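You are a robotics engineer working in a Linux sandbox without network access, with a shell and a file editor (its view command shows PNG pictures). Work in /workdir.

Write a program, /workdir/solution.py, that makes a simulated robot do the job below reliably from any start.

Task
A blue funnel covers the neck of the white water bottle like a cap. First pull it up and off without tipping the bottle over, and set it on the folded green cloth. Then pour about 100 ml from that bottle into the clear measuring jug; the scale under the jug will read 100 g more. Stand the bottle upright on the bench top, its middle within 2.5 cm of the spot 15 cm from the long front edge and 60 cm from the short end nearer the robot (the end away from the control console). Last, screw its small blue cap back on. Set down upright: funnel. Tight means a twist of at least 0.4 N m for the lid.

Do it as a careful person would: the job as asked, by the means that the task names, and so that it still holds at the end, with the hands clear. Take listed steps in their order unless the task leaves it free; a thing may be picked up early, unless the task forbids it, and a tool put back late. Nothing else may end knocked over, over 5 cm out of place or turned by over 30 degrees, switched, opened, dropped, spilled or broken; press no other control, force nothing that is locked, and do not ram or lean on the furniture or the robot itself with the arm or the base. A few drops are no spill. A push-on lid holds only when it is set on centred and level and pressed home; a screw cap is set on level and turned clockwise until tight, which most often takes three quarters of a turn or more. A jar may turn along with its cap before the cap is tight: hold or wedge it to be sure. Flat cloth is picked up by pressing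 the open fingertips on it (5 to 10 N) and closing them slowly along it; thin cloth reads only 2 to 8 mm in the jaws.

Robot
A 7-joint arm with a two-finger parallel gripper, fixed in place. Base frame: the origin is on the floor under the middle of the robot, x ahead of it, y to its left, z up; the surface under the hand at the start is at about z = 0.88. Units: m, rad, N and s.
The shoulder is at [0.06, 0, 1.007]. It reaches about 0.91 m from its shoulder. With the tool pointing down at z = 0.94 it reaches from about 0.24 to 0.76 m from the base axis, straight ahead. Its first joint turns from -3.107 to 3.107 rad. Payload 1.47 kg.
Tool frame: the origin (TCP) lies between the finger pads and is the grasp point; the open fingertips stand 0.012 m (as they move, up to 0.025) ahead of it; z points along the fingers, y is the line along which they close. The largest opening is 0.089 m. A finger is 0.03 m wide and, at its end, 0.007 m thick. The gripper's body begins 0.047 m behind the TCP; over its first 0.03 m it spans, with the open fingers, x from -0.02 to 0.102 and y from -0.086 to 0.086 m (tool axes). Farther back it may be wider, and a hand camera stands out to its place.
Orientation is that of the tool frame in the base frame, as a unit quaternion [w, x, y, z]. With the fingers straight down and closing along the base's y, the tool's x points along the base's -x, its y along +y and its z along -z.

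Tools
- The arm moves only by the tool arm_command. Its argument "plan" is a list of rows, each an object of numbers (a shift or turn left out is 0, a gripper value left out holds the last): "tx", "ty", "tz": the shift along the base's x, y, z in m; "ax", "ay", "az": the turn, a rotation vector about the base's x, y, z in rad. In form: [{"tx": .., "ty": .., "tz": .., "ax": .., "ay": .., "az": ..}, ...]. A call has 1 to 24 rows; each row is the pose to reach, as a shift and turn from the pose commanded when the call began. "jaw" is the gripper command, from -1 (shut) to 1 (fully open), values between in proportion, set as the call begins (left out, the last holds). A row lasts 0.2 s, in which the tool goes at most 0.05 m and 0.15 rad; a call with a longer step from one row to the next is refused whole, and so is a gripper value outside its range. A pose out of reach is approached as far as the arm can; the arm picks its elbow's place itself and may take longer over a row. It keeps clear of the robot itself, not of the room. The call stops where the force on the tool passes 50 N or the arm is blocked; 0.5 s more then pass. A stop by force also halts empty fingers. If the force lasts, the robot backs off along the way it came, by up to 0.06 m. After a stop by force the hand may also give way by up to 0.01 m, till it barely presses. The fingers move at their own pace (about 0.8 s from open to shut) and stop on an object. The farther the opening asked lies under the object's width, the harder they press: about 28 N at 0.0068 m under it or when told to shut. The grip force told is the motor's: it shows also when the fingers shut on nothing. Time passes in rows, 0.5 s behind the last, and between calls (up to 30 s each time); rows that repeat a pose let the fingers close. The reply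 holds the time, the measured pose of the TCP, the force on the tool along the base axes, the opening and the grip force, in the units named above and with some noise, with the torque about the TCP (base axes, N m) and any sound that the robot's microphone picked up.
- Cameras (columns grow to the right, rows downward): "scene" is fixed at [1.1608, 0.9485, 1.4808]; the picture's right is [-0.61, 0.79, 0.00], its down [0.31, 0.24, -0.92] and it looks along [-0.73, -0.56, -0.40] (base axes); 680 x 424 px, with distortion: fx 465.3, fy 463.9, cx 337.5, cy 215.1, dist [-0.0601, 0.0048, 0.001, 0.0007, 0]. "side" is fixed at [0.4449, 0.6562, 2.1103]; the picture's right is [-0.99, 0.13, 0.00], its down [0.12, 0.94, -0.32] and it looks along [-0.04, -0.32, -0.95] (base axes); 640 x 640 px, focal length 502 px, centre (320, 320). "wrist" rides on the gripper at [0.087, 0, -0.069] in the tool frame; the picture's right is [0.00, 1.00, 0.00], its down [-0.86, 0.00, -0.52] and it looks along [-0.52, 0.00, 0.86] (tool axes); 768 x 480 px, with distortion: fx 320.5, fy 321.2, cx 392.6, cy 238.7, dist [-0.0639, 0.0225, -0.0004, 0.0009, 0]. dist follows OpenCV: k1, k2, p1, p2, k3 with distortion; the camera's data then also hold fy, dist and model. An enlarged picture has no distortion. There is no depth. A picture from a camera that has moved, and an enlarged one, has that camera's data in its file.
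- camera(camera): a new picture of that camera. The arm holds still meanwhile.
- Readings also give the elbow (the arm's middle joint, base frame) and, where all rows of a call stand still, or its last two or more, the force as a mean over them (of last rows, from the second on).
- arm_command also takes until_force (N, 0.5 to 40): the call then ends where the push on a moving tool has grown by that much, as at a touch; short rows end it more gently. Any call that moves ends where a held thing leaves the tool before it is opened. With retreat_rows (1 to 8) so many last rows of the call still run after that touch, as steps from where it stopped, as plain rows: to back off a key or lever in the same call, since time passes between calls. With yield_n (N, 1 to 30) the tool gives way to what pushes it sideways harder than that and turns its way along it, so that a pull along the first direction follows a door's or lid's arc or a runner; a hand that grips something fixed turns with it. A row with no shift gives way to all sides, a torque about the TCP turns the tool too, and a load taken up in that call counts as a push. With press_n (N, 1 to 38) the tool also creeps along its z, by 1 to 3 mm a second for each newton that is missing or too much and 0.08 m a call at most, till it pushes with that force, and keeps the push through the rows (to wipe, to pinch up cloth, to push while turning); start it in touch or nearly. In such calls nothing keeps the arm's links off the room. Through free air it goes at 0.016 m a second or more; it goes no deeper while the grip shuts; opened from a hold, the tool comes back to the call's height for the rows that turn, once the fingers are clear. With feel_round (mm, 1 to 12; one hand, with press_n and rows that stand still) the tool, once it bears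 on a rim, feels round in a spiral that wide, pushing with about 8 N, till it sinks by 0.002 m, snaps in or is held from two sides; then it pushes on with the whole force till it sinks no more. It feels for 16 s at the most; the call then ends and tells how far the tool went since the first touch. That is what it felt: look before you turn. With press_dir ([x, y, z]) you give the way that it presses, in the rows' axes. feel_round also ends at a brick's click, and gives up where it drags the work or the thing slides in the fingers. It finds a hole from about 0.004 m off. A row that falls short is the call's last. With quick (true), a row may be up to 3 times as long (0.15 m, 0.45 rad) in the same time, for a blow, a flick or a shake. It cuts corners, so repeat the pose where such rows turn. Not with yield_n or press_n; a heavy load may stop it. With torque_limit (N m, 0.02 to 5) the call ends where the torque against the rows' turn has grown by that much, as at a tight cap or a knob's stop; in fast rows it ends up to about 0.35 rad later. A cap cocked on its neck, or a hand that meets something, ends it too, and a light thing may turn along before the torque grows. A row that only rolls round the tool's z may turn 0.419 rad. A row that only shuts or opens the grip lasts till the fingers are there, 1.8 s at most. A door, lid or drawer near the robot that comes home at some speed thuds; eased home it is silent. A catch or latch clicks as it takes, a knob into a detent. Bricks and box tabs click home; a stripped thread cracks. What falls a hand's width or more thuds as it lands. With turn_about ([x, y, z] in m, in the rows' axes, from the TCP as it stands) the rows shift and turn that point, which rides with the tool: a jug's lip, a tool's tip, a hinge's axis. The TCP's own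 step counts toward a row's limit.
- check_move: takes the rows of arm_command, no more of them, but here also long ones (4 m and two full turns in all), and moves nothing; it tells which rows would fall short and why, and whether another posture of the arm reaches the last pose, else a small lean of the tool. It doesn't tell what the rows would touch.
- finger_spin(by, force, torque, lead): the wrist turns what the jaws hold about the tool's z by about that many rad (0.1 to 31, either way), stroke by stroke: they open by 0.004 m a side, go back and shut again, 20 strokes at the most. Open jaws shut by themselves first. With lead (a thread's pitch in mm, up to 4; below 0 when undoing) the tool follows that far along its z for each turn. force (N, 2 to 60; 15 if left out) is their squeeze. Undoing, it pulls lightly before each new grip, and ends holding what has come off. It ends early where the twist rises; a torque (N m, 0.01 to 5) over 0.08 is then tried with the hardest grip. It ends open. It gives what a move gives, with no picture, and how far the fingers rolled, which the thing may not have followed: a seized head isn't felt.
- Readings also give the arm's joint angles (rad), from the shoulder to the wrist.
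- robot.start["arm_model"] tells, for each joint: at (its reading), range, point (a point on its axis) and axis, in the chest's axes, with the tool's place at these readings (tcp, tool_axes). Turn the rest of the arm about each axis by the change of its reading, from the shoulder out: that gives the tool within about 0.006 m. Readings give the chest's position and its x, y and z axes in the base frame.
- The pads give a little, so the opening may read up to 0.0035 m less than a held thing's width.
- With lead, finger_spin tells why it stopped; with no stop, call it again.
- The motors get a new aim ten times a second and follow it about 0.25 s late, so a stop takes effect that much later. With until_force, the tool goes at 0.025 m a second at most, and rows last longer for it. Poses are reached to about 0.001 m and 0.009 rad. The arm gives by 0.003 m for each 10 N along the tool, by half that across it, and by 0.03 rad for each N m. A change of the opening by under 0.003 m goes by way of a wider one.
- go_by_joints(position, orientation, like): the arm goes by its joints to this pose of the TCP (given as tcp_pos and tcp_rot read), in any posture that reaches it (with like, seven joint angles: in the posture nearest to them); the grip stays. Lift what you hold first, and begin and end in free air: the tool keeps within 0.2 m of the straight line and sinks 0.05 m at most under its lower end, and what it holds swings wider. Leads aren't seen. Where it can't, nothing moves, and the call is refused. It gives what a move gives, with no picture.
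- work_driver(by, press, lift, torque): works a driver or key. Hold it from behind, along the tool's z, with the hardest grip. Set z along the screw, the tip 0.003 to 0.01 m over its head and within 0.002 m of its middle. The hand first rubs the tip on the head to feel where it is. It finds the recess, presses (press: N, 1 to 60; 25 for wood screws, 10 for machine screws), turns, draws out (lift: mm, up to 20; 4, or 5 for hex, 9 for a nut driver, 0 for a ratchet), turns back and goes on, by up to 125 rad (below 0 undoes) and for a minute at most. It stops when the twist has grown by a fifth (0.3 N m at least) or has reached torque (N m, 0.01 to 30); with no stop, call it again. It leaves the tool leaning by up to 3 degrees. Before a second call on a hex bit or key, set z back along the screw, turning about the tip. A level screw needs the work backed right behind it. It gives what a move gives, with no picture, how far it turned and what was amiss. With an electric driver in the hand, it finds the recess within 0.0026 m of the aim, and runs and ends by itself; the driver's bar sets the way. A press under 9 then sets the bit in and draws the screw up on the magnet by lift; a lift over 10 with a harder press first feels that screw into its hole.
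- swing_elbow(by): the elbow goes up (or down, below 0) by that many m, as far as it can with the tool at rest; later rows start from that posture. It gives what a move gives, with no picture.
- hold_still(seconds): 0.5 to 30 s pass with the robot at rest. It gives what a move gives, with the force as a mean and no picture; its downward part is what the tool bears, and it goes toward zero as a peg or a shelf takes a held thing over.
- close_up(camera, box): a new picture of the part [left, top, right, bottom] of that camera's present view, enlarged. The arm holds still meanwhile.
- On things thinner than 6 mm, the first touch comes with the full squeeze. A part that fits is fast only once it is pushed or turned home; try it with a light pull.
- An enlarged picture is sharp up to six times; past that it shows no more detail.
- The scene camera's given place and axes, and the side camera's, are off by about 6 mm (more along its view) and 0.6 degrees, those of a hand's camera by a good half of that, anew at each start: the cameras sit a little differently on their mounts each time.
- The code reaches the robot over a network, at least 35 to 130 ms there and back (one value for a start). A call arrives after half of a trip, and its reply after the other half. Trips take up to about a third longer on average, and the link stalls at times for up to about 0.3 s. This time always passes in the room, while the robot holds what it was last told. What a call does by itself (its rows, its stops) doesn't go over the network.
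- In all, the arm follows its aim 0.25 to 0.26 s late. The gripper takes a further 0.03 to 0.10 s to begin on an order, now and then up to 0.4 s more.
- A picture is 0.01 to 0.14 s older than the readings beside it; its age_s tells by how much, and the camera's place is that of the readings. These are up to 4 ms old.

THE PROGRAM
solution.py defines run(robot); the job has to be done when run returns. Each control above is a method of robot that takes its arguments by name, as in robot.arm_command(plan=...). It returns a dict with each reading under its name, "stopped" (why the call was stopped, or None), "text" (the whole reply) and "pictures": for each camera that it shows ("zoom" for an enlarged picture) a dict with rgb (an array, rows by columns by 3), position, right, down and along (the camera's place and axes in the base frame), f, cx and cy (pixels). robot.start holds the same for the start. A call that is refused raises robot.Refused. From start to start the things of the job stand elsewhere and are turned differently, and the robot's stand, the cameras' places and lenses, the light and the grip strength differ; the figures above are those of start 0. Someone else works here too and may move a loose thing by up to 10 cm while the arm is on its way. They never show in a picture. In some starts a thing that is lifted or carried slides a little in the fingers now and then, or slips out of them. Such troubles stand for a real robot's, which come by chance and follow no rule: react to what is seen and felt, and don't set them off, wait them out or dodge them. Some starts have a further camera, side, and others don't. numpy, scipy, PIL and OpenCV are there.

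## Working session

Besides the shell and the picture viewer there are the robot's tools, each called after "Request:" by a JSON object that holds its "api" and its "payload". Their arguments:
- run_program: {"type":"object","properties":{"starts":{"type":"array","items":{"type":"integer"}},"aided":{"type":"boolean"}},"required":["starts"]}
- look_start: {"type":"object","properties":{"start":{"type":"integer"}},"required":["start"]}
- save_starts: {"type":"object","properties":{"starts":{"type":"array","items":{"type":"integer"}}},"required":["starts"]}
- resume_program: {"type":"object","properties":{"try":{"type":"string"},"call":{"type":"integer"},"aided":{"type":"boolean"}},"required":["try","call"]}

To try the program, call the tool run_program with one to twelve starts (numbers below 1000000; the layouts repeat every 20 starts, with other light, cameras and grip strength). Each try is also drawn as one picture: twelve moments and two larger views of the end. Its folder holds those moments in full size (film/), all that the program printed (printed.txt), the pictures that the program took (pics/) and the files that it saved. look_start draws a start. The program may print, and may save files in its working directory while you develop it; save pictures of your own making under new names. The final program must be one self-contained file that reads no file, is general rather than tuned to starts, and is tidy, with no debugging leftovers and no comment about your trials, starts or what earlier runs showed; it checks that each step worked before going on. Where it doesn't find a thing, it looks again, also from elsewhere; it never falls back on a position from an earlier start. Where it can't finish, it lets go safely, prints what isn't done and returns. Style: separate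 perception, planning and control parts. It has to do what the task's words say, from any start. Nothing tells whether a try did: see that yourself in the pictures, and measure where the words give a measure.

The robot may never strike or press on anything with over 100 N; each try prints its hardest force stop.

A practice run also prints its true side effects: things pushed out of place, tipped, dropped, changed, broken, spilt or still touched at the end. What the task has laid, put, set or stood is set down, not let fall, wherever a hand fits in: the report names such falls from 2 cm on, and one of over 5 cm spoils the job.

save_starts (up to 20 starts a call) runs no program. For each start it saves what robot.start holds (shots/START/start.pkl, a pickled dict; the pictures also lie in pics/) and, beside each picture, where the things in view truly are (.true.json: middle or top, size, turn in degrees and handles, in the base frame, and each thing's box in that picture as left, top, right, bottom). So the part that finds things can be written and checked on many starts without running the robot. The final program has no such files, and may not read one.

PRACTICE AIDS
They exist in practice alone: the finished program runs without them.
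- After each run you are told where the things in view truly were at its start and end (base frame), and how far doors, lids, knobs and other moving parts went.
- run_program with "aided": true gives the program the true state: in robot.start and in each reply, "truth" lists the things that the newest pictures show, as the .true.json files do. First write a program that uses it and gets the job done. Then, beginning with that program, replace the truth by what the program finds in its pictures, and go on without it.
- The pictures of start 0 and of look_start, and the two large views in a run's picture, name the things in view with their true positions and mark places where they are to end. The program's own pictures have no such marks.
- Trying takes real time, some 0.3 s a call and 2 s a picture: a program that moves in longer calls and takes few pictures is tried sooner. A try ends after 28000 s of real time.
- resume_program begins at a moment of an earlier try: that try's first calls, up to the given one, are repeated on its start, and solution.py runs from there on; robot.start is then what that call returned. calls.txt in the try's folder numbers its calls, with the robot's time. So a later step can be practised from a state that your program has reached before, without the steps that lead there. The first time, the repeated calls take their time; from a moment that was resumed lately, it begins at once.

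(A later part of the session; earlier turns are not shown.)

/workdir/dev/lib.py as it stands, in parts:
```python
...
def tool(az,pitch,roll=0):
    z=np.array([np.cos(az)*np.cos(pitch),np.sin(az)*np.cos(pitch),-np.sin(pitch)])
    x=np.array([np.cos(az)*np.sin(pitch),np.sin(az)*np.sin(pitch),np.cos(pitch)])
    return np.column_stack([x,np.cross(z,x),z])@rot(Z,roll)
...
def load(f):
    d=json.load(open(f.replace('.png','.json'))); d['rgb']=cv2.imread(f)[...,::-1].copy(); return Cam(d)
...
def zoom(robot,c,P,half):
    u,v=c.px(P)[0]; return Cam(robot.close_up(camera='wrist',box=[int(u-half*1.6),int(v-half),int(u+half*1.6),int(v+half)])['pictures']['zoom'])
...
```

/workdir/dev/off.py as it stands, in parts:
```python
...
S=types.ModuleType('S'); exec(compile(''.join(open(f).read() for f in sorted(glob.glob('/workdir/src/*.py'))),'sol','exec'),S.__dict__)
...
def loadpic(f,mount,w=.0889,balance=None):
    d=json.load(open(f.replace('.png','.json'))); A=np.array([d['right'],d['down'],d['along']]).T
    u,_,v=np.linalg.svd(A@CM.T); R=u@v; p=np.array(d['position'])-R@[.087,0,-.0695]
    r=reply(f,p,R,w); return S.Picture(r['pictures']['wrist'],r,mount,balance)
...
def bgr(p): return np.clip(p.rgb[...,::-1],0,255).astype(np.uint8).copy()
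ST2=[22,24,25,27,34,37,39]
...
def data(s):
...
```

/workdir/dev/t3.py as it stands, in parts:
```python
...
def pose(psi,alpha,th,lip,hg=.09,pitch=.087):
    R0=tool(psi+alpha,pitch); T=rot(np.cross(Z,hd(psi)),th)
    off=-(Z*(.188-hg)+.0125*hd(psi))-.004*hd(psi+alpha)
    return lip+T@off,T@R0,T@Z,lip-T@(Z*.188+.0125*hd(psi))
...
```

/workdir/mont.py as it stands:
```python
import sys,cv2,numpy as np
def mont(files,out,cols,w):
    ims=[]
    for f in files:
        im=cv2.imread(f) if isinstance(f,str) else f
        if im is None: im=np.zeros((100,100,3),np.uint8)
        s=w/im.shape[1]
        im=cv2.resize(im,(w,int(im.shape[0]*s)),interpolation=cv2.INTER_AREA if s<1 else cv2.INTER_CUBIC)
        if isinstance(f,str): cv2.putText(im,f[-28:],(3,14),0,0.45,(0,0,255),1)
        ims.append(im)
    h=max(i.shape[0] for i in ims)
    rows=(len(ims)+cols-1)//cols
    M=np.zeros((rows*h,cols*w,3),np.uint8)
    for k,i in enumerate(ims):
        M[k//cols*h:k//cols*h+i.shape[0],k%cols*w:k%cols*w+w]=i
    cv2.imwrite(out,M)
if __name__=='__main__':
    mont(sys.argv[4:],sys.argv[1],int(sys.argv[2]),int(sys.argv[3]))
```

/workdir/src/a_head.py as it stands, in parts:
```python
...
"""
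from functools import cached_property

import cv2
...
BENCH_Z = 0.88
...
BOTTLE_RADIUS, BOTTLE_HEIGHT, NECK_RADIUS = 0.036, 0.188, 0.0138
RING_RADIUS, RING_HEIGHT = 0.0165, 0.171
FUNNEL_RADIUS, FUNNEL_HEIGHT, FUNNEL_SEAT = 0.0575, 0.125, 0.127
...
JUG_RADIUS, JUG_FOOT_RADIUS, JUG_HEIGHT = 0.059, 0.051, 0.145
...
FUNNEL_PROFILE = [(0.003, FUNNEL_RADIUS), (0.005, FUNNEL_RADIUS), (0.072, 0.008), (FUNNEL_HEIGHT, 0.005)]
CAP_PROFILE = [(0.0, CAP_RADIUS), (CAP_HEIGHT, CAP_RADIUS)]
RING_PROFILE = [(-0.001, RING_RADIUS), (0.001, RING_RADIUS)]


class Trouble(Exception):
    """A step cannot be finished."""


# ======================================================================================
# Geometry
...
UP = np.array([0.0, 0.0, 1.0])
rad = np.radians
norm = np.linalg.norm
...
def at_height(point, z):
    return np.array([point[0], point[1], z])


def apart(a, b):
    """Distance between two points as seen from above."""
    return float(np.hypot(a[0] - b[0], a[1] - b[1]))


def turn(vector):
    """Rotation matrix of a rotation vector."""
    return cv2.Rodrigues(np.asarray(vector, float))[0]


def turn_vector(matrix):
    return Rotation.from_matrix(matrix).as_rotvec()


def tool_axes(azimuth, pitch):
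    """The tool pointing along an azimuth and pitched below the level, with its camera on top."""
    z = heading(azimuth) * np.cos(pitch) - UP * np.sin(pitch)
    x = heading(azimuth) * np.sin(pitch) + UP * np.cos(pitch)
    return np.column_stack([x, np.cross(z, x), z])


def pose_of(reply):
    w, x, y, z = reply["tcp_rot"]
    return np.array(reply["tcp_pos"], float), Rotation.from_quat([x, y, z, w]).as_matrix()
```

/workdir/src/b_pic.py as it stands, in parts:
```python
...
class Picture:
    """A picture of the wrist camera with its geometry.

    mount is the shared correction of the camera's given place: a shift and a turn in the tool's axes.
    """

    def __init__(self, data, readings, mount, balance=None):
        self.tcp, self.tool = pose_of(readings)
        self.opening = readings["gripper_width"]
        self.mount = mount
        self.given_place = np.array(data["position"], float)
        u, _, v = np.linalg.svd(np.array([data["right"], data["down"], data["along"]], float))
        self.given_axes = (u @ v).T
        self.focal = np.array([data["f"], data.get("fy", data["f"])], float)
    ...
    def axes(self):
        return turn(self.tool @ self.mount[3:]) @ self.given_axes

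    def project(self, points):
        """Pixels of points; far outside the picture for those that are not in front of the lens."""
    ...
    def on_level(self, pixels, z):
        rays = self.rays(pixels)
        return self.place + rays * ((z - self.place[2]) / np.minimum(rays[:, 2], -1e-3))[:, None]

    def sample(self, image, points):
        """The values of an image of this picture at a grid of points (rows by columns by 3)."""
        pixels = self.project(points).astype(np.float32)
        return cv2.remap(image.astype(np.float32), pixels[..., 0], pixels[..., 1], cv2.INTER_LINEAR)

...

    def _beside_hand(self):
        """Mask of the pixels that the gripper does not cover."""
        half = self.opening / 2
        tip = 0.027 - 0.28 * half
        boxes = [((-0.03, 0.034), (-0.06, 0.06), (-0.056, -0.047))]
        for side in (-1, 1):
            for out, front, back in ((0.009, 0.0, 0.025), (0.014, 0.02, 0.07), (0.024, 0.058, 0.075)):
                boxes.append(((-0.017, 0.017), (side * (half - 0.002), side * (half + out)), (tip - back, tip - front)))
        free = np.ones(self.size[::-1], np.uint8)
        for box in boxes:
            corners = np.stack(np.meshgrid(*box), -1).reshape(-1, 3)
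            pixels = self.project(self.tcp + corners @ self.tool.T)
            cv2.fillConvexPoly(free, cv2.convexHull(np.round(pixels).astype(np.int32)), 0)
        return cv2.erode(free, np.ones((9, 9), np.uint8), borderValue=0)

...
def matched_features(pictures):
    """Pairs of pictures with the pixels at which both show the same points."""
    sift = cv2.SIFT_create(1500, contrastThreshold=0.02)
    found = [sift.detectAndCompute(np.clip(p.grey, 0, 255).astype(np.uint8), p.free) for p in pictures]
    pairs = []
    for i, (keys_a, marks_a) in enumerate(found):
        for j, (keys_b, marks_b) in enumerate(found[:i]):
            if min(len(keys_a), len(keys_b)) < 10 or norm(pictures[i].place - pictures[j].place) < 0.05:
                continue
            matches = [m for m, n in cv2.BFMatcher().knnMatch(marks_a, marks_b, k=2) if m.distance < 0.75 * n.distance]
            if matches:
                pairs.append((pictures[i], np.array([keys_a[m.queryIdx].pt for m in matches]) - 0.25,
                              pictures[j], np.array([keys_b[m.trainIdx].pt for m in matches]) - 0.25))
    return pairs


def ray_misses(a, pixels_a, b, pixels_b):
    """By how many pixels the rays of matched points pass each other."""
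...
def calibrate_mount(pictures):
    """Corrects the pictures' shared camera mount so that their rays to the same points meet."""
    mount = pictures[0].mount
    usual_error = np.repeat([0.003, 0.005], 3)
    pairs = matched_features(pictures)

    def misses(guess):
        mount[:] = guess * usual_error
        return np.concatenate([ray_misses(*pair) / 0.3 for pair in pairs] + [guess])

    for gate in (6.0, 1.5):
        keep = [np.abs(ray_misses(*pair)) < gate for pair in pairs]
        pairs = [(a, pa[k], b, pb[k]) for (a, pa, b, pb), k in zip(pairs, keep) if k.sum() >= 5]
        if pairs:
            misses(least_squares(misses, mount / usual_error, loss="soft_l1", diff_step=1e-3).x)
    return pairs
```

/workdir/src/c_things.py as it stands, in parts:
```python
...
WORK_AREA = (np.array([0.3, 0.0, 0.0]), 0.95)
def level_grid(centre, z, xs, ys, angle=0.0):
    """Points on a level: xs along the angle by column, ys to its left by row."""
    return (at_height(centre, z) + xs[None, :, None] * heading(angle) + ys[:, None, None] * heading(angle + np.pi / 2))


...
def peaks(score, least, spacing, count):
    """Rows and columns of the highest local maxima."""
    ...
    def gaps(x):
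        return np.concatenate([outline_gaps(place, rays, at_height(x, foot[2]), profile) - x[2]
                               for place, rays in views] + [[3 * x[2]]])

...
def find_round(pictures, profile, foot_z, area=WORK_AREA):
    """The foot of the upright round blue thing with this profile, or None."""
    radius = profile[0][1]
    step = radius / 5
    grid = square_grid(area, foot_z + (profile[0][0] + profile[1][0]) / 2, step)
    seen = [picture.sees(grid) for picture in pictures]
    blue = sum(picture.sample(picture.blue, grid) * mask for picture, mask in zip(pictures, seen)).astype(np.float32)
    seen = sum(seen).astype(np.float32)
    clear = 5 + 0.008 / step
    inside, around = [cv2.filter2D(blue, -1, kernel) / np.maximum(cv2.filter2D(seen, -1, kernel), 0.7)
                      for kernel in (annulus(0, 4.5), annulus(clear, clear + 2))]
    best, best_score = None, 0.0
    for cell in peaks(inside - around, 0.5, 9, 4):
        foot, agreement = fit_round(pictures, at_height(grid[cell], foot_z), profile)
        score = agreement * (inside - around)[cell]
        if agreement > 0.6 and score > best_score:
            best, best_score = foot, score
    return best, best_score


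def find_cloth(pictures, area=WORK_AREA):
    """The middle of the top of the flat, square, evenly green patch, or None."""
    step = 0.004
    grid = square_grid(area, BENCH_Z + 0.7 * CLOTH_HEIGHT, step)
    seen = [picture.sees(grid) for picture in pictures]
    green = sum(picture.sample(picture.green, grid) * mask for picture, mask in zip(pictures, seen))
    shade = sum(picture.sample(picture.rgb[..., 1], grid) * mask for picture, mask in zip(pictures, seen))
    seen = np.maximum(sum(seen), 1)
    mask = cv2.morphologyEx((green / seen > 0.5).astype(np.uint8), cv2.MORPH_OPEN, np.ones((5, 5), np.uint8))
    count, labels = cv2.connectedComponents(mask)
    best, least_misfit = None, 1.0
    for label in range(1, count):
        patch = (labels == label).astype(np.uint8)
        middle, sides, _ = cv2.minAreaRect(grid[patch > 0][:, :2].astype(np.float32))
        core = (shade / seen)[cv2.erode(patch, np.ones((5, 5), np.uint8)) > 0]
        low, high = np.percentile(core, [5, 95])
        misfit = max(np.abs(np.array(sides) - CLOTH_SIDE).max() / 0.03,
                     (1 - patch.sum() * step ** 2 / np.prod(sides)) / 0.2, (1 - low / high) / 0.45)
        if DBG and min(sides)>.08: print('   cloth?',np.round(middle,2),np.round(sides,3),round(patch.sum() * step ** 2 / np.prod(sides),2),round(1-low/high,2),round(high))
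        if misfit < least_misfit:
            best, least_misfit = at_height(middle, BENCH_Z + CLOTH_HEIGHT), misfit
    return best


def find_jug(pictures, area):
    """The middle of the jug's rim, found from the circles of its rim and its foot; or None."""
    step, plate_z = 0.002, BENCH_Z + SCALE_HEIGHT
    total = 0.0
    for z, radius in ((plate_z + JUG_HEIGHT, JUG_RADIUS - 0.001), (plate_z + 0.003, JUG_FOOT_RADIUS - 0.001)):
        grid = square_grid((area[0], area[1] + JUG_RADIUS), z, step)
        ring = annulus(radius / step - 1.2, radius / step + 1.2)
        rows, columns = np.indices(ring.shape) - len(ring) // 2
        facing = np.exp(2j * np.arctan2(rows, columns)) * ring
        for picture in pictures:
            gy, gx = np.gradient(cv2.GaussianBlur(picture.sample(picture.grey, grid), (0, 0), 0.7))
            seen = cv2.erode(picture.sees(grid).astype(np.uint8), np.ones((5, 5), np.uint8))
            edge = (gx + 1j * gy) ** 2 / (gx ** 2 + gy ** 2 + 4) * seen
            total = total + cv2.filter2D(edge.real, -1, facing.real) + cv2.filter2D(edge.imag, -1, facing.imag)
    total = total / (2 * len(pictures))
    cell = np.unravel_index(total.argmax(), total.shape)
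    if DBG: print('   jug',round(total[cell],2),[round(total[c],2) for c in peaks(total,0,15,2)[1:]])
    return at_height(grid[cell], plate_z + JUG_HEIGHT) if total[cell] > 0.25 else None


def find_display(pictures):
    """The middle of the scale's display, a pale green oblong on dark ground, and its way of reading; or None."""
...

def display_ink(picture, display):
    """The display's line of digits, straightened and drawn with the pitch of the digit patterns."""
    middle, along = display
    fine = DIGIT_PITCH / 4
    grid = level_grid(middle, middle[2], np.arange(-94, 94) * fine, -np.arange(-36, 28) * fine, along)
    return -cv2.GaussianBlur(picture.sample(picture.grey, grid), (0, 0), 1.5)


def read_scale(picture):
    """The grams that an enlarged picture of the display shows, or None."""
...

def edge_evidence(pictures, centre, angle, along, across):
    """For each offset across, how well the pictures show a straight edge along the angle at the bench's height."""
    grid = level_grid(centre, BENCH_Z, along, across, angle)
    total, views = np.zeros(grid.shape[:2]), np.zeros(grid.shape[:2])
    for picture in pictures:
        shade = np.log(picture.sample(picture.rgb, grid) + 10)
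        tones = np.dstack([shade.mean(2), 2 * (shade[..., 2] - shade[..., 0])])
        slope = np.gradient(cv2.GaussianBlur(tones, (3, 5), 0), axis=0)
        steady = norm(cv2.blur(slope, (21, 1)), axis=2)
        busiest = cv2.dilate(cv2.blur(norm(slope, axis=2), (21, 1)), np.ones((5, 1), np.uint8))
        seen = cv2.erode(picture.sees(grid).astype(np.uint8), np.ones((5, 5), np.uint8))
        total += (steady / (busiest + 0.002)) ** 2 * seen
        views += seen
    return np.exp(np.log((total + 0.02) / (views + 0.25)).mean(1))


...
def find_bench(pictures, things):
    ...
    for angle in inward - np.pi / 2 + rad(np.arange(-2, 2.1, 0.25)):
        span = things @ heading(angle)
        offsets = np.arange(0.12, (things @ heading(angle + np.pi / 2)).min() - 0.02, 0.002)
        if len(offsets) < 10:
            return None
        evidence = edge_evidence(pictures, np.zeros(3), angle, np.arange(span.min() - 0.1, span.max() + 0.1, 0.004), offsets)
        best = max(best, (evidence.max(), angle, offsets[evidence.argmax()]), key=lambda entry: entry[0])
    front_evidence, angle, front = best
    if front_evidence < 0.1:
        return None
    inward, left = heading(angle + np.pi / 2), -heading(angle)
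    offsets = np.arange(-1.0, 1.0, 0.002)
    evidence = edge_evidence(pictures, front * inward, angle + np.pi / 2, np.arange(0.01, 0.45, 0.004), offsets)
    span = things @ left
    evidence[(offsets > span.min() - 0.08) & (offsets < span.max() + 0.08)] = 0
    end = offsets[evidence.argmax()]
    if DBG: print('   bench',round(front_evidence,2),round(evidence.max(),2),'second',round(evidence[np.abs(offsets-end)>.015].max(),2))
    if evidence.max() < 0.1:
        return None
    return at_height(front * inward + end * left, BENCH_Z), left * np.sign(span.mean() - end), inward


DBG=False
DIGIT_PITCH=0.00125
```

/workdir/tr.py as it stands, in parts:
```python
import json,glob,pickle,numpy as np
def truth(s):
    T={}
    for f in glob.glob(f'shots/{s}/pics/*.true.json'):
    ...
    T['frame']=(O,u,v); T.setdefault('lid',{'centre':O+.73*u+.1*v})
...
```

View /workdir/v/a.png

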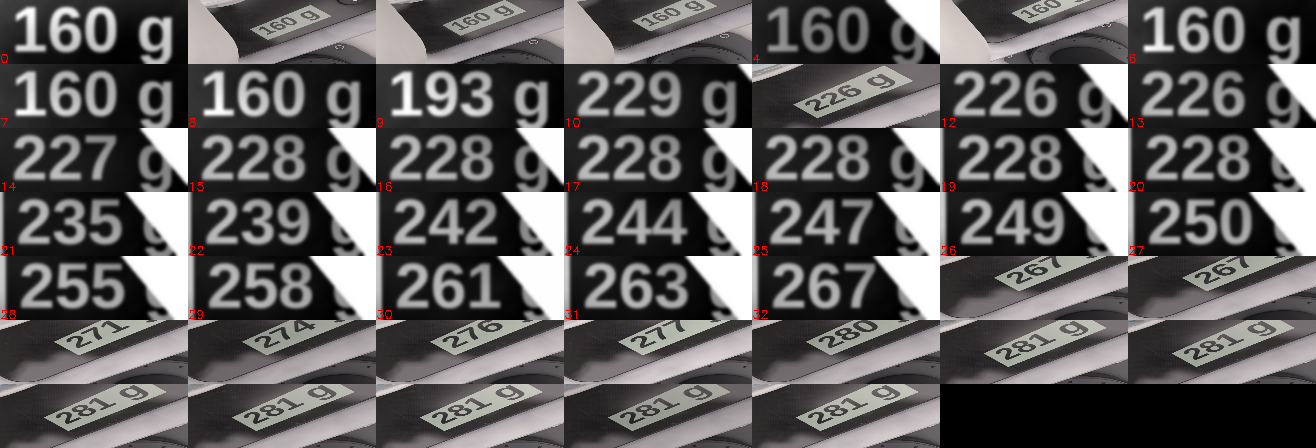

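```bash
cd /workdir; cat > dev/t17.py <<'E'
from off import *
I=pickle.load(open('/workdir/v/ink.pkl','rb'))
lab={0:'160',6:'160',7:'160',8:'160',9:'193',10:'229',12:'226',13:'226',14:'227',15:'228',16:'228',17:'228',21:'235',22:'239',23:'242',24:'244',25:'247',26:'249',27:'250',28:'255',29:'258',30:'261',31:'263',32:'267'}
k=I[10]; m=cv2.matchTemplate(k,k[5:54,14:47],cv2.TM_CCOEFF_NORMED); print('advance',m[5,30:70].argmax()+30-14)
T2=I[10][5:54,14:47]; G={}
for i,t in lab.items():
    if t[0]=='2': m=cv2.matchTemplate(I[i][:,:64],T2,cv2.TM_CCOEFF_NORMED); y,x=np.unravel_index(m.argmax(),m.shape)
    else: y,x=5,14
    for j,c in enumerate(t):
        g=cv2.getRectSubPix(I[i],(33,49),(x+16+35.2*j,y+24.)); g=(g-g.min())/np.ptp(g); G.setdefault(int(c),[]).append(g)
P=[]
for d in range(10):
    g=np.median(G[d],0); P.append(g); 
txt='\n'.join(''.join('%x'%v for v in np.round(15*(g[::4,::4]-g.min())/np.ptp(g)).astype(int).ravel()) for g in P)
open('/workdir/v/pat.txt','w').write(txt); print(txt)
cv2.imwrite('/workdir/v/a.png',cv2.resize((np.hstack(P)*255).astype(np.uint8),None,fx=2,fy=2))
E
python3 dev/t17.py; python3 - <<'E'
s=open('/workdir/src/c_things.py').read()
a=s.index('def display_ink'); b=s.index('def edge_evidence')
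s=s[:a]+'''def read_scale(picture, display):
    """The grams that an enlarged picture of the display shows, or None."""
    middle, along = display
    fine = DIGIT_PITCH / 4
    grid = level_grid(middle, middle[2], np.arange(-106, 70) * fine, -np.arange(-46, 32) * fine, along)
    ink = -cv2.GaussianBlur(picture.sample(picture.grey, grid), (0, 0), 1.5)
    windows = np.lib.stride_tricks.sliding_window_view(ink, (49, 33))[..., ::4, ::4]
    patterns = np.array([[int(shade, 16) for shade in line] for line in DIGIT_PATTERNS.split()], float)
    match = standardised(windows.reshape(*windows.shape[:2], -1)) @ standardised(patterns).T
    likeness = match.max(2)
    line = np.unravel_index(likeness.argmax(), likeness.shape)[0]
    cells = sorted((cell for cell in peaks(likeness, 0.8, 49, 4) if abs(cell[0] - line) <= 3), key=lambda cell: cell[1])
    if DBG: print('   ',[(int(match[c].argmax()),np.round(np.sort(match[c])[-2:],2).tolist()) for c in cells])
    if len(cells) < 3 or np.abs(np.diff([column for _, column in cells]) - DIGIT_ADVANCE / fine).max() > 4:
        return None
    return int("".join(str(match[cell].argmax()) for cell in cells))


def standardised(rows):
    rows = rows - rows.mean(-1, keepdims=True)
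    return rows / (norm(rows, axis=-1, keepdims=True) + 1e-6)


'''+s[b:]
s=s.replace("\nDIGIT_PITCH=0.00125","").replace("front_evidence < 0.1","front_evidence < 0.3").replace("evidence.max() < 0.1","evidence.max() < 0.35").replace("total[cell] > 0.25","total[cell] > 0.5")
open('/workdir/src/c_things.py','w').write(s)
s=open('/workdir/src/a_head.py').read()
s=s.replace('''

class Trouble''','''
# The display's digits 0 to 9: 13 rows of 9 shades of ink each, DIGIT_PITCH apart.
DIGIT_PITCH, DIGIT_ADVANCE = 0.00125, 0.011
DIGIT_PATTERNS = """
'''+open('/workdir/v/pat.txt').read()+'''
"""


class Trouble''')
open('/workdir/src/a_head.py','w').write(s)
E
cat > dev/t16.py <<'E'
from off import *
out=[]
for run in ('005','006'):
  for f in sorted(glob.glob(f'/workdir/runs/{run}_start0/pics/*zoom.png')):
    if abs(json.load(open(f[:-3]+'json'))['position'][0]-1.16)<.01: continue
    p=loadpic(f,np.zeros(6),.071,np.ones(3,np.float32)); p.free[:]=1
    if not out: d=S.find_display([p]); print(d)
    d2=S.find_display([p]); d=d2 if d2 is not None and len(out)<11 else d
    out.append(S.read_scale(p,d))
print(out); S.DBG=True
for s in ST2:
    D=data(s); d=S.find_display(D['zoom'][:1]) if not setattr(S,'DBG',False) else 0; S.DBG=True
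    print(s,S.read_scale(D['zoom'][1],d))
E
python3 dev/t16.py
```

```text
advance 36
111222101118cdc81017dc9bd701cd404db13dd202cd34ec101cd45ec101cd55ec212ce44ed212dd32de514ec118fd9de8012aefe910111343100
111221100114aca10028cddb1003c87db1002416db1001116eb1001116eb1001116eb1001116eb1001116eb100288bfd8733eeeeedd4132222221
11122100013bded8202cfcbde915ed316ec2133115ed111112cfa01013bfc20014cfc30004dea20002cf9100006eebaaaa27deeeeed3122222220
101121000129ccb8202becacda14cc314dc3122113dc211146bd81111aee92111146aeb2122112ce66dc212ce63dfc9bed315ceeec51111343211
11100111011005bb601102bdd701118dbd70115d89e7012cc29e7119e519e715ea219e81afdccdeda8bbbbdeda11111ae81111119e71111112221
1121111101adcccca11cea988711de4000002de4342002efdeec603eeb8bed3133102ce7111001be84ba213de63dfb8cfd205ceeec40001343100
111121000116cdc92016ddacd912cd6138614dc2121005ec8cca306eec9bdb26ed313dd45ed211ce53ee413de419fc8bfc2129eeec41111343110
0111111104bbbbbba43aaaaabc4011115ca111112bc4011118d9101113dd3111119ea111112de5110115fd2110118fc1100119ea1000112220000
000121000028bbb8301ac969ca13cc313bb33cd413cc317db7ac7114bdddb413ce636dc36ec212be76fd212ce74ef959ed315ceeed61112343211
000111000028bbb7101adb8bc704dc414cb25ec212bc45ed313cd63cea6add615deebcd6113443ce4279315ed22cfc9df8114cffe921112443111
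(array([ 0.4359, -0.1033,  0.898 ]), np.float64(4.7182448612244885))
[160, 160, 160, 160, 160, None, 160, 160, 160, 193, 229, 226, 226, 226, 227, 228, 228, 228, 228, 228, 228, 235, 239, 242, 244, 247, 249, 250, 255, 258, 261, 263, 267, None, None, None, None, None, None, None, 281, 281, 281, 281, 281, 281, 281]
    [(1, [0.51, 0.99]), (6, [0.85, 0.98]), (0, [0.81, 0.98])]
22 160
    [(1, [0.52, 0.98]), (6, [0.85, 0.98]), (0, [0.81, 0.99])]
24 160
    [(1, [0.54, 0.99]), (6, [0.86, 0.98]), (0, [0.8, 0.98])]
25 160
    [(1, [0.54, 0.99]), (6, [0.87, 0.99]), (0, [0.81, 0.99])]
27 160
    [(1, [0.51, 0.99]), (6, [0.87, 0.99]), (0, [0.82, 0.99])]
34 160
    [(1, [0.51, 0.98]), (6, [0.86, 0.98]), (0, [0.81, 0.98])]
37 160
    [(1, [0.54, 0.98]), (6, [0.87, 0.98]), (0, [0.81, 0.99])]
39 160
```

```bash
cd /workdir; ls runs/00[3478]_start0/pics | grep -E 'png|:' | grep -v -E 'scene|side' | tr '\n' ' '; python3 mont.py v/a.png 4 450 $(ls runs/004_start0/pics/*wrist.png runs/007_start0/pics/*wrist.png | head -12)
```

```text
runs/003_start0/pics: 000_wrist.png 021_wrist.png 025_wrist.png 029_wrist.png 030_zoom.png 039_wrist.png 040_zoom.png 043_wrist.png 048_wrist.png runs/004_start0/pics: 055_wrist.png 057_wrist.png 058_zoom.png 060_wrist.png 064_wrist.png 065_zoom.png 069_wrist.png runs/007_start0/pics: 206_wrist.png 216_wrist.png 218_wrist.png 224_wrist.png 225_zoom.png 228_wrist.png 231_wrist.png 232_zoom.png runs/008_start0/pics: 236_zoom.png 238_zoom.png 240_zoom.png 242_zoom.png 244_zoom.png 247_zoom.png 250_zoom.png 254_zoom.png 
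```

View /workdir/v/a.png

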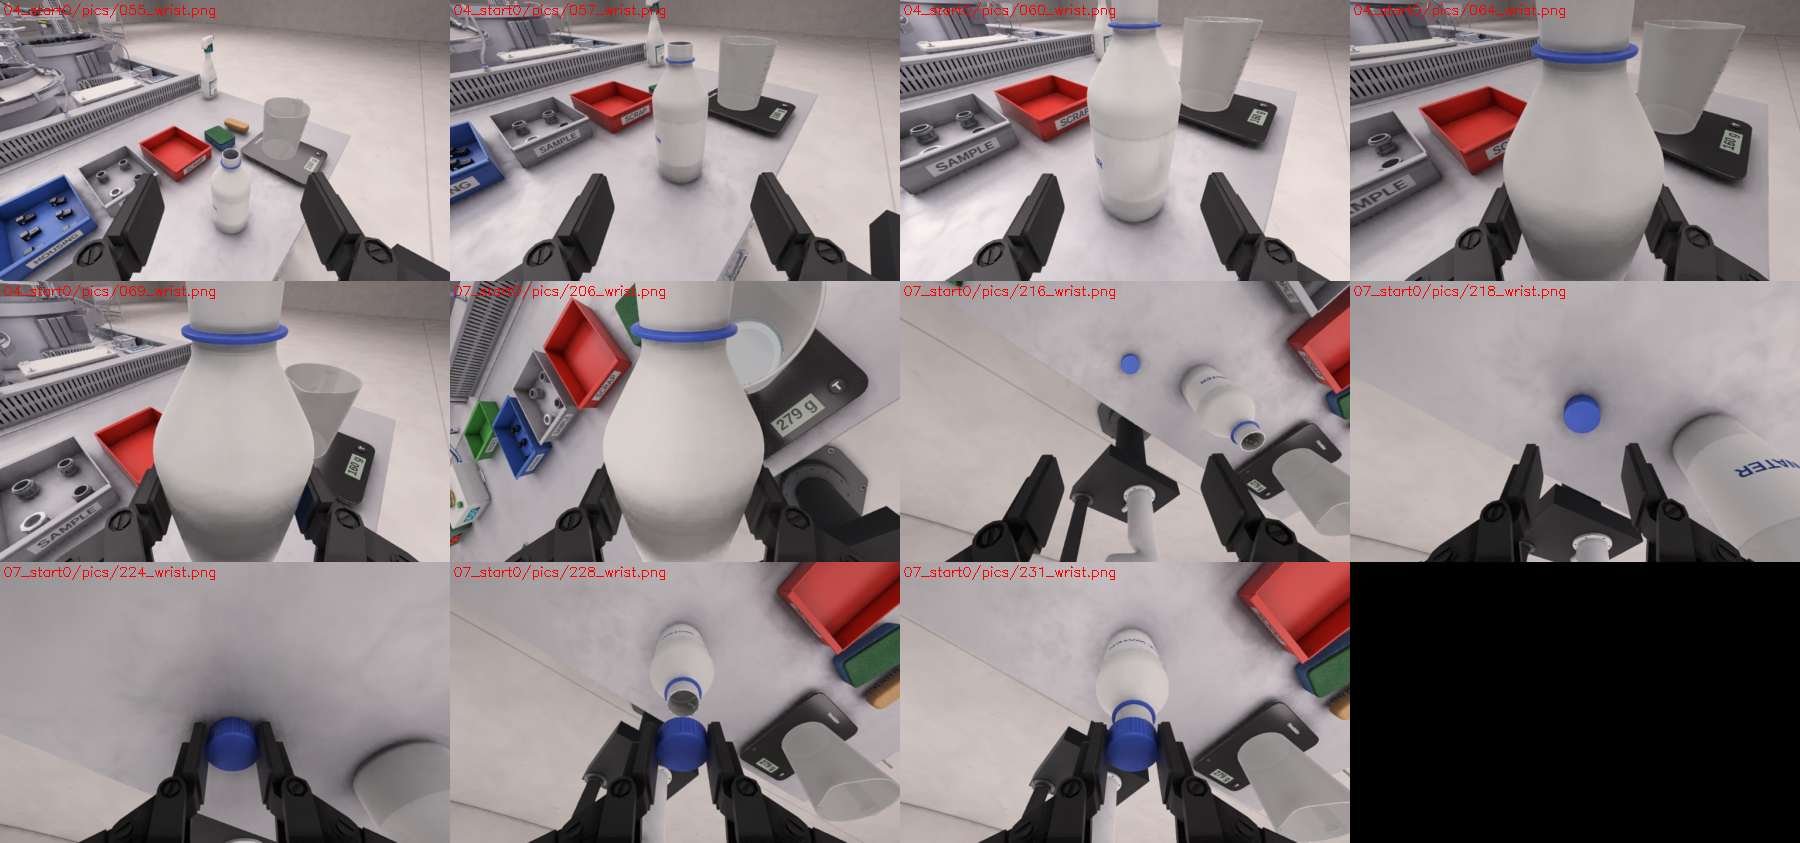

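```bash
cd /workdir; python3 - <<'E'
from tr import *
for s in range(20):
    T=truth(s); O,u,v=T['frame']; sh=np.array([.06,0,0]); r=lambda p:round(float(np.hypot(p[0]-.06,p[1])),2); a=lambda p:int(np.degrees(np.arctan2((np.array(p)-sh)@u,(np.array(p)-sh)@v)))
    P=[T['rinse water bottle']['centre'],O+.6*u+.15*v,T['lid']['centre'],O+.26*u+.158*v,T['folded cleaning cloth']['centre']]
    print(s,'sh',np.round([(sh-O)@u,(sh-O)@v],2),'bottle goal cap jug cloth',[(r(p),a(p)) for p in P])
E
grep -h -E "feel|press|drop|rev" runs/008_start0/printed.txt | head -5 | cut -c1-400
```

```text
0 sh [ 0.36 -0.32] bottle goal cap jug cloth [(0.48, 19), (0.53, 27), (0.56, 41), (0.49, -11), (0.85, 60)]
1 sh [ 0.36 -0.27] bottle goal cap jug cloth [(0.49, 34), (0.48, 29), (0.52, 45), (0.44, -13), (0.87, 61)]
2 sh [ 0.72 -0.34] bottle goal cap jug cloth [(0.52, -19), (0.5, -13), (0.44, 1), (0.67, -42), (0.61, 40)]
3 sh [ 0.67 -0.29] bottle goal cap jug cloth [(0.49, -23), (0.44, -8), (0.39, 9), (0.6, -42), (0.68, 34)]
4 sh [ 0.56 -0.22] bottle goal cap jug cloth [(0.37, 0), (0.37, 6), (0.36, 27), (0.48, -38), (0.71, 41)]
5 sh [ 0.61 -0.27] bottle goal cap jug cloth [(0.44, 4), (0.42, -1), (0.39, 17), (0.55, -39), (0.7, 45)]
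6 sh [ 0.41 -0.32] bottle goal cap jug cloth [(0.44, 2), (0.51, 22), (0.53, 37), (0.5, -17), (0.79, 58)]
7 sh [ 0.62 -0.34] bottle goal cap jug cloth [(0.49, -4), (0.49, -2), (0.45, 14), (0.61, -35), (0.66, 37)]
8 sh [ 0.41 -0.27] bottle goal cap jug cloth [(0.46, 31), (0.46, 24), (0.49, 40), (0.45, -19), (0.79, 55)]
9 sh [ 0.72 -0.24] bottle goal cap jug cloth [(0.39, -20), (0.4, -16), (0.34, 2), (0.6, -49), (0.61, 35)]
10 sh [ 0.41 -0.27] bottle goal cap jug cloth [(0.4, 6), (0.46, 24), (0.49, 40), (0.45, -19), (0.72, 60)]
11 sh [ 0.57 -0.29] bottle goal cap jug cloth [(0.42, -13), (0.44, 4), (0.42, 22), (0.54, -34), (0.7, 47)]
12 sh [ 0.4  -0.34] bottle goal cap jug cloth [(0.5, 8), (0.53, 22), (0.55, 36), (0.52, -15), (0.84, 58)]
13 sh [ 0.57 -0.29] bottle goal cap jug cloth [(0.45, -11), (0.44, 4), (0.42, 22), (0.54, -34), (0.69, 43)]
14 sh [ 0.31 -0.27] bottle goal cap jug cloth [(0.41, 13), (0.51, 34), (0.56, 48), (0.43, -6), (0.8, 55)]
15 sh [ 0.41 -0.27] bottle goal cap jug cloth [(0.44, 21), (0.46, 24), (0.49, 40), (0.45, -19), (0.82, 56)]
16 sh [ 0.36 -0.27] bottle goal cap jug cloth [(0.46, 21), (0.48, 29), (0.52, 45), (0.44, -13), (0.82, 56)]
17 sh [ 0.67 -0.29] bottle goal cap jug cloth [(0.48, -28), (0.44, -8), (0.39, 9), (0.6, -42), (0.59, 49)]
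18 sh [ 0.41 -0.32] bottle goal cap jug cloth [(0.5, 22), (0.51, 22), (0.53, 37), (0.5, -17), (0.82, 49)]
19 sh [ 0.41 -0.37] bottle goal cap jug cloth [(0.53, 15), (0.55, 20), (0.57, 34), (0.55, -15), (0.79, 53)]
press 415.9 None [0.5315, 0.2401, 1.0943] F [-1.5, -0.7, 6.8] T [-0.1, -0.03, 0.01] w 0.0332 27.3 q [ 0.46  0.19  0.01  1.44 -0.    1.51 -0.19] {'mean force': [-0.81, 0.1, 6.9]}
```

```bash
cd /workdir; python3 - <<'E'
s=open('src/a_head.py').read()
s=s.replace("from functools import cached_property\n","import copy\nfrom dataclasses import dataclass\nfrom functools import cached_property\n")
s=s.replace("RING_PROFILE = [(-0.001, RING_RADIUS), (0.001, RING_RADIUS)]\n","JUG_PROFILE = [(0.0, JUG_FOOT_RADIUS), (JUG_HEIGHT, JUG_RADIUS)]\nBOTTLE_PROFILE = [(0.0, BOTTLE_RADIUS), (0.125, BOTTLE_RADIUS), (0.168, RING_RADIUS), (BOTTLE_HEIGHT, RING_RADIUS)]\n")
s=s.replace('''def pose_of(reply):''','''def shifted(pose, by):
    return pose[0] + by, pose[1]


def backed(pose, distance):
    """The pose drawn back along the fingers."""
    return shifted(pose, -distance * pose[1][:, 2])


def rolled(pose, angle):
    return pose[0], pose[1] @ turn(UP * angle)


def steps_between(start, end, step, angle):
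    """Poses on the straight way to end, at most step and angle apart."""
    shift, rotation = end[0] - start[0], turn_vector(end[1] @ start[1].T)
    count = int(max(1, np.ceil(norm(shift) / step), np.ceil(norm(rotation) / angle)))
    return [(start[0] + shift * i / count, turn(rotation * i / count) @ start[1]) for i in range(1, count + 1)]


def pose_of(reply):''')
open('src/a_head.py','w').write(s)

s=open('src/b_pic.py').read()
s=s.replace('''    mount is the shared correction of the camera's given place: a shift and a turn in the tool's axes.
''','''    mount is the shared correction of the camera's given place: a shift and a turn in the tool's axes.
    balance is the colour balance, which an enlarged picture takes over from a whole one.
''')
s=s.replace('''    def _beside_hand(self):''','''    def hiding(self, profile, foot, up):
        """This picture with a round thing, such as a held one, masked out."""
        across = np.cross(up, self.tool[:, 1])
        circle = np.array([np.cos(a) * across + np.sin(a) * self.tool[:, 1] for a in rad(np.arange(0, 360, 15))])
        heights, radii = np.array(profile).T
        levels = np.union1d(heights, np.linspace(heights[0], heights[-1], 12))
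        rims = [self.project(foot + h * up + (np.interp(h, heights, radii) + 0.002) * circle) for h in levels]
        other = copy.copy(self)
        other.free = self.free.copy()
        for lower, upper in zip(rims, rims[1:]):
            cv2.fillConvexPoly(other.free, cv2.convexHull(np.round(np.vstack([lower, upper])).astype(np.int32)), 0)
        return other

    def as_from(self, pose):
        """This picture's geometry with the tool at another pose."""
        other = copy.copy(self)
        other.tcp, other.tool = pose
        other.given_place = other.tcp + other.tool @ self.tool.T @ (self.given_place - self.tcp)
        other.given_axes = other.tool @ self.tool.T @ self.given_axes
        return other

    def _beside_hand(self):''')
s=s.replace("    return pairs\n\n\n","@@",1) if False else s
s=s.replace('''diff_step=1e-3).x)
    return pairs
''','''diff_step=1e-3).x)
''')
open('src/b_pic.py','w').write(s)

s=open('src/c_things.py').read()
s=s.replace("    return best, best_score\n","    return best\n").replace("peaks(likeness, 0.8, 49, 4)","peaks(likeness, 0.87, 49, 4)")
s=s.replace('''def find_cloth(''','''def find_funnel(pictures, foot_z, area=WORK_AREA):
    return find_round(pictures, FUNNEL_PROFILE, foot_z, area)


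def find_cap(pictures, foot_z=BENCH_Z, area=WORK_AREA):
    return find_round(pictures, CAP_PROFILE, foot_z, area)


def ring_misses(place, rays, middle, up):
    """By how much rays miss the middle line of the blue ring on the bottle's neck."""
    side = np.cross(up, [1.0, 0.0, 0.0] if abs(up[0]) < 0.7 else [0.0, 1.0, 0.0])
    side /= norm(side)
    angles = rad(np.arange(0, 360, 2))[:, None]
    circle = middle - place + (RING_RADIUS - 0.0015) * (np.cos(angles) * side + np.sin(angles) * np.cross(up, side))
    return np.sqrt(np.maximum((circle ** 2).sum(1) - (rays @ circle.T) ** 2, 1e-12)).min(1)


def ring_candidates(picture):
    """The rays of each blue patch, with where it would be if it were as wide as the ring."""
    count, labels = cv2.connectedComponents(picture.blue * picture.free)
    for label in range(1, count):
        pixels = np.argwhere(labels == label)[:, ::-1]
        if len(pixels) >= 25:
            rim = picture.rays(cv2.convexHull(pixels.astype(np.int32)))
            a, b = np.unravel_index((rim @ rim.T).argmin(), (len(rim), len(rim)))
            middle = picture.place + (rim[a] + rim[b]) * RING_RADIUS / norm(rim[a] - rim[b])
            yield picture.rays(pixels[::1 + len(pixels) // 300]), middle


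def find_bottle(pictures):
    """The foot of the open bottle standing on the bench, found by its blue ring; or None."""
    z = BENCH_Z + RING_HEIGHT
    best, least_miss = None, 0.0013
    for picture in pictures:
        for rays, middle in ring_candidates(picture):
            if abs(middle[2] - z) < 0.008 + 0.15 * abs(picture.place[2] - z):
                start = picture.place + (middle - picture.place) * np.clip(
                    (z - picture.place[2]) / (middle[2] - picture.place[2]), 0.95, 1.05)
                fit = least_squares(lambda xy: ring_misses(picture.place, rays, at_height(xy, z), UP),
                                    start[:2], x_scale=0.001, diff_step=1e-4)
                miss = np.sqrt(np.mean(fit.fun ** 2))
                if DBG: print('   ring',np.round(middle,4),np.round(fit.x,4),round(miss*1000,2))
                if miss < least_miss:
                    best, least_miss = at_height(fit.x, BENCH_Z), miss
    return best


def find_held_ring(picture):
    """The ring's middle in the tool frame and the bottle's lean to the tool, for a bottle in the hand; or None."""
    place = (picture.place - picture.tcp) @ picture.tool
    for rays, middle in ring_candidates(picture):
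        middle = (middle - picture.tcp) @ picture.tool
        if abs(middle[1]) < 0.012 and abs(middle[2]) < 0.04:
            def misses(x):
                return ring_misses(place, rays @ picture.tool, x[:3], tool_axes(0.0, x[3])[2])
            fit = least_squares(misses, np.r_[middle, 0.09], x_scale=[0.001, 0.001, 0.001, 0.05])
            if DBG: print('   held',np.round(middle,4),np.round(fit.x,4),round(np.sqrt(np.mean(fit.fun ** 2))*1000,2))
            if np.sqrt(np.mean(fit.fun ** 2)) < 0.0013:
                return fit.x[:3], fit.x[3]
    return None


def find_cloth(''',1)
open('src/c_things.py','w').write(s)
E
cat > dev/t18.py <<'E'
from off import *
S.DBG=True
print(truth(0)['rinse water bottle']['centre'])
for f,w in [('004_start0/pics/055',.089),('004_start0/pics/057',.089),('004_start0/pics/060',.089),('007_start0/pics/216',.089),('007_start0/pics/228',.034),('007_start0/pics/231',.034)]:
    p=loadpic(f'/workdir/runs/{f}_wrist.png',np.zeros(6),w); print(f,p.tcp,S.find_bottle([p]))
ims=[]
for f in ['004_start0/pics/064','004_start0/pics/069','007_start0/pics/206']:
    p=loadpic(f'/workdir/runs/{f}_wrist.png',np.zeros(6),.071); r,a=S.find_held_ring(p); print(f,p.tcp,r,np.degrees(a))
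    up=p.tool@S.tool_axes(0,a)[2]; q=p.hiding(S.BOTTLE_PROFILE,p.tcp+p.tool@r-up*.171,up); im=bgr(p); im[q.free==0,1]//=2; ims.append(im)
mont(ims,'/workdir/v/a.png',3,400)
E
python3 dev/t18.py
```

```text
[0.511, 0.163, 0.974]
   ring [0.5073 0.1651 1.0595] [0.513  0.1583] 1.27
   ring [0.5551 0.3883 1.0601] [0.5735 0.3926] 2.03
004_start0/pics/055 [0.406  0.2864 1.1705] [0.513  0.1583 0.88  ]
   ring [0.5127 0.16   1.0518] [0.5159 0.1562] 0.98
   ring [0.4701 0.3497 1.0524] [0.4721 0.3471] 4.19
004_start0/pics/057 [0.4075 0.2863 1.0093] [0.5159 0.1562 0.88  ]
   ring [0.5098 0.1617 1.0518] [0.5138 0.1569] 0.8
004_start0/pics/060 [0.4645 0.2196 0.9694] [0.5138 0.1569 0.88  ]
   ring [0.631  0.1666 1.0373] [0.6284 0.1872] 2.63
   ring [0.534  0.2416 1.0532] [0.5337 0.2386] 1.11
007_start0/pics/216 [0.4803 0.3683 1.16  ] [0.5337 0.2386 0.88  ]
   ring [0.5345 0.2379 1.0539] [0.5333 0.237 ] 1.06
007_start0/pics/228 [0.5269 0.2355 1.1298] [0.5333 0.237  0.88  ]
   ring [0.6385 0.1858 1.0748] [0.6439 0.1777] 4.58
007_start0/pics/231 [0.531  0.2382 1.0985] None
   held [ 0.0811  0.0012 -0.0067] [ 0.0846  0.0006 -0.0411 -0.053 ] 0.26
004_start0/pics/064 [0.5079 0.1624 0.9709] [ 0.0846  0.0006 -0.0411] -3.0391294655195233
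   held [ 0.0811  0.0013 -0.0063] [ 0.0853  0.0002 -0.0483 -0.0629] 0.19
004_start0/pics/069 [0.5086 0.1642 1.071 ] [ 0.0853  0.0002 -0.0483] -3.606698416455028
   held [ 0.0813  0.001  -0.0062] [ 0.0846  0.0005 -0.0401 -0.0485] 0.27
007_start0/pics/206 [ 0.459  -0.0166  1.0807] [ 0.0846  0.0005 -0.0401] -2.776226183715973
```

View /workdir/v/a.png

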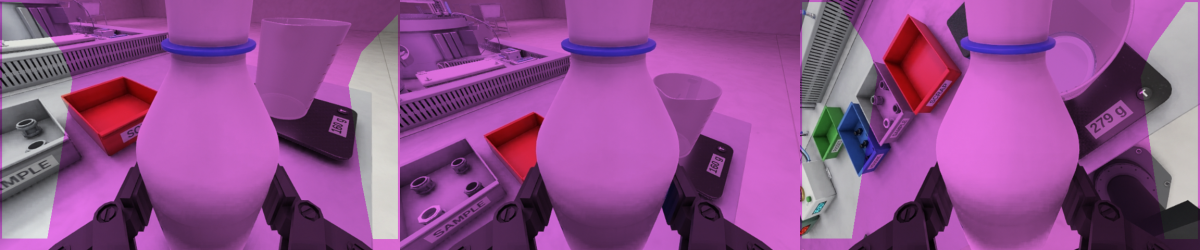

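```bash
cd /workdir; python3 - <<'E'
s=open('src/c_things.py').read()
a=s.index('def ring_misses'); b=s.index('def find_cloth')
s=s[:a]+'''def ring_gaps(place, rays, middle, up):
    """By how much rays pass outside the blue ring on the bottle's neck."""
    side = np.cross(up, [0.0, 1.0, 0.0])
    angles = rad(np.arange(0, 360, 2))[:, None]
    circle = middle - place + (RING_RADIUS - RING_TUBE) * (np.cos(angles) * side + np.sin(angles) * np.cross(up, side))
    return np.sqrt(np.maximum((circle ** 2).sum(1) - (rays @ circle.T) ** 2, 1e-12)).min(1) - RING_TUBE


def ring_candidates(picture):
    """For each thin, bent blue patch: the rays of its outer border, and where it is if it is as wide as the ring."""
    for contour in cv2.findContours(picture.blue * picture.free, cv2.RETR_EXTERNAL, cv2.CHAIN_APPROX_NONE)[0]:
        hull = cv2.convexHull(contour)
        if len(contour) < 30:
            continue
        patch = cv2.drawContours(np.zeros_like(picture.blue), [contour], -1, 1, -1) * picture.blue
        thickness = 2 * cv2.distanceTransform(patch, cv2.DIST_L2, 3).max()
        if thickness > 0.3 * max(cv2.minAreaRect(hull)[1]):
            continue
        outer = [p for p in contour[::1 + len(contour) // 300, 0] if cv2.pointPolygonTest(hull, p.astype(float), True) < 1]
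        rays = picture.rays(outer)
        a, b = np.unravel_index((rays @ rays.T).argmin(), (len(rays), len(rays)))
        yield rays, picture.place + (rays[a] + rays[b]) * RING_RADIUS / norm(rays[a] - rays[b])


def fit_ring(gaps, guess):
    """The best fit of a ring's border and its typical error."""
    fit = least_squares(lambda change: gaps(guess + change), np.zeros(len(guess)), loss="soft_l1", f_scale=0.0003)
    return guess + fit.x, np.percentile(np.abs(fit.fun), 75)


def find_bottle(pictures):
    """The foot of the open bottle standing on the bench, found by its blue ring; or None."""
    z = BENCH_Z + RING_HEIGHT
    best, least_error = None, 0.0007
    for picture in pictures:
        for rays, middle in ring_candidates(picture):
            if abs(middle[2] - z) < 0.008 + 0.15 * abs(picture.place[2] - z):
                if picture.place[2] - z > 0.05:
                    middle = picture.on_level(picture.project(middle), z)[0]
                foot, error = fit_ring(lambda xy: ring_gaps(picture.place, rays, at_height(xy, z), UP), middle[:2])
                if DBG: print('   ring',np.round(middle,4),np.round(foot,4),round(error*1000,2))
                if error < least_error:
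                    best, least_error = at_height(foot, BENCH_Z), error
    return best


def find_held_ring(picture):
    """For a bottle in the hand: its ring in the tool frame and the tool's pitch that holds it upright; or None."""
    place = (picture.place - picture.tcp) @ picture.tool
    for rays, middle in ring_candidates(picture):
        middle = (middle - picture.tcp) @ picture.tool
        if abs(middle[1]) < 0.012 and abs(middle[2]) < 0.04:
            fit, error = fit_ring(lambda x: ring_gaps(place, rays @ picture.tool, x[:3], tool_axes(0.0, x[3])[2]),
                                  np.r_[middle, 0.1])
            if DBG: print('   held',np.round(middle,4),np.round(fit,4),round(error*1000,2))
            if error < 0.0005:
                return fit[:3], fit[3]
    return None


'''+s[b:]
open('src/c_things.py','w').write(s)
s=open('src/a_head.py').read()
s=s.replace("RING_RADIUS, RING_HEIGHT = 0.0165, 0.171","RING_RADIUS, RING_TUBE, RING_HEIGHT = 0.0170, 0.0016, 0.171")
open('src/a_head.py','w').write(s)
E
python3 dev/t18.py
```

```text
[0.511, 0.163, 0.974]
   ring [0.5636 0.3908 1.051 ] [0.5721 0.3921] 1.61
   ring [0.5132 0.1581 1.051 ] [0.5132 0.1581] 0.34
004_start0/pics/055 [0.406  0.2864 1.1705] [0.5132 0.1581 0.88  ]
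   ring [0.5152 0.157  1.051 ] [0.5173 0.1547] 0.23
004_start0/pics/057 [0.4075 0.2863 1.0093] [0.5173 0.1547 0.88  ]
   ring [0.5124 0.1585 1.0514] [0.5037 0.1672] 0.99
004_start0/pics/060 [0.4645 0.2196 0.9694] None
   ring [0.5338 0.2393 1.051 ] [0.5336 0.2381] 0.38
007_start0/pics/216 [0.4803 0.3683 1.16  ] [0.5336 0.2381 0.88  ]
   ring [0.5333 0.2369 1.051 ] [0.5328 0.2366] 0.29
007_start0/pics/228 [0.5269 0.2355 1.1298] [0.5328 0.2366 0.88  ]
   ring [0.6483 0.1587 1.051 ] [0.647  0.1625] 1.89
007_start0/pics/231 [0.531  0.2382 1.0985] None
   held [ 0.081   0.0012 -0.0048] [ 0.0812  0.0012 -0.0022  0.0417] 0.11
004_start0/pics/064 [0.5079 0.1624 0.9709] [ 0.0812  0.0012 -0.0022] 2.3882878726470067
   held [ 0.081   0.0013 -0.0044] [ 0.0811  0.0014 -0.0016  0.0447] 0.12
004_start0/pics/069 [0.5086 0.1642 1.071 ] [ 0.0811  0.0014 -0.0016] 2.55842748729186
   held [ 0.0813  0.0011 -0.0042] [ 0.0817  0.0011 -0.0016  0.0426] 0.11
007_start0/pics/206 [ 0.459  -0.0166  1.0807] [ 0.0817  0.0011 -0.0016] 2.442630774282139
```

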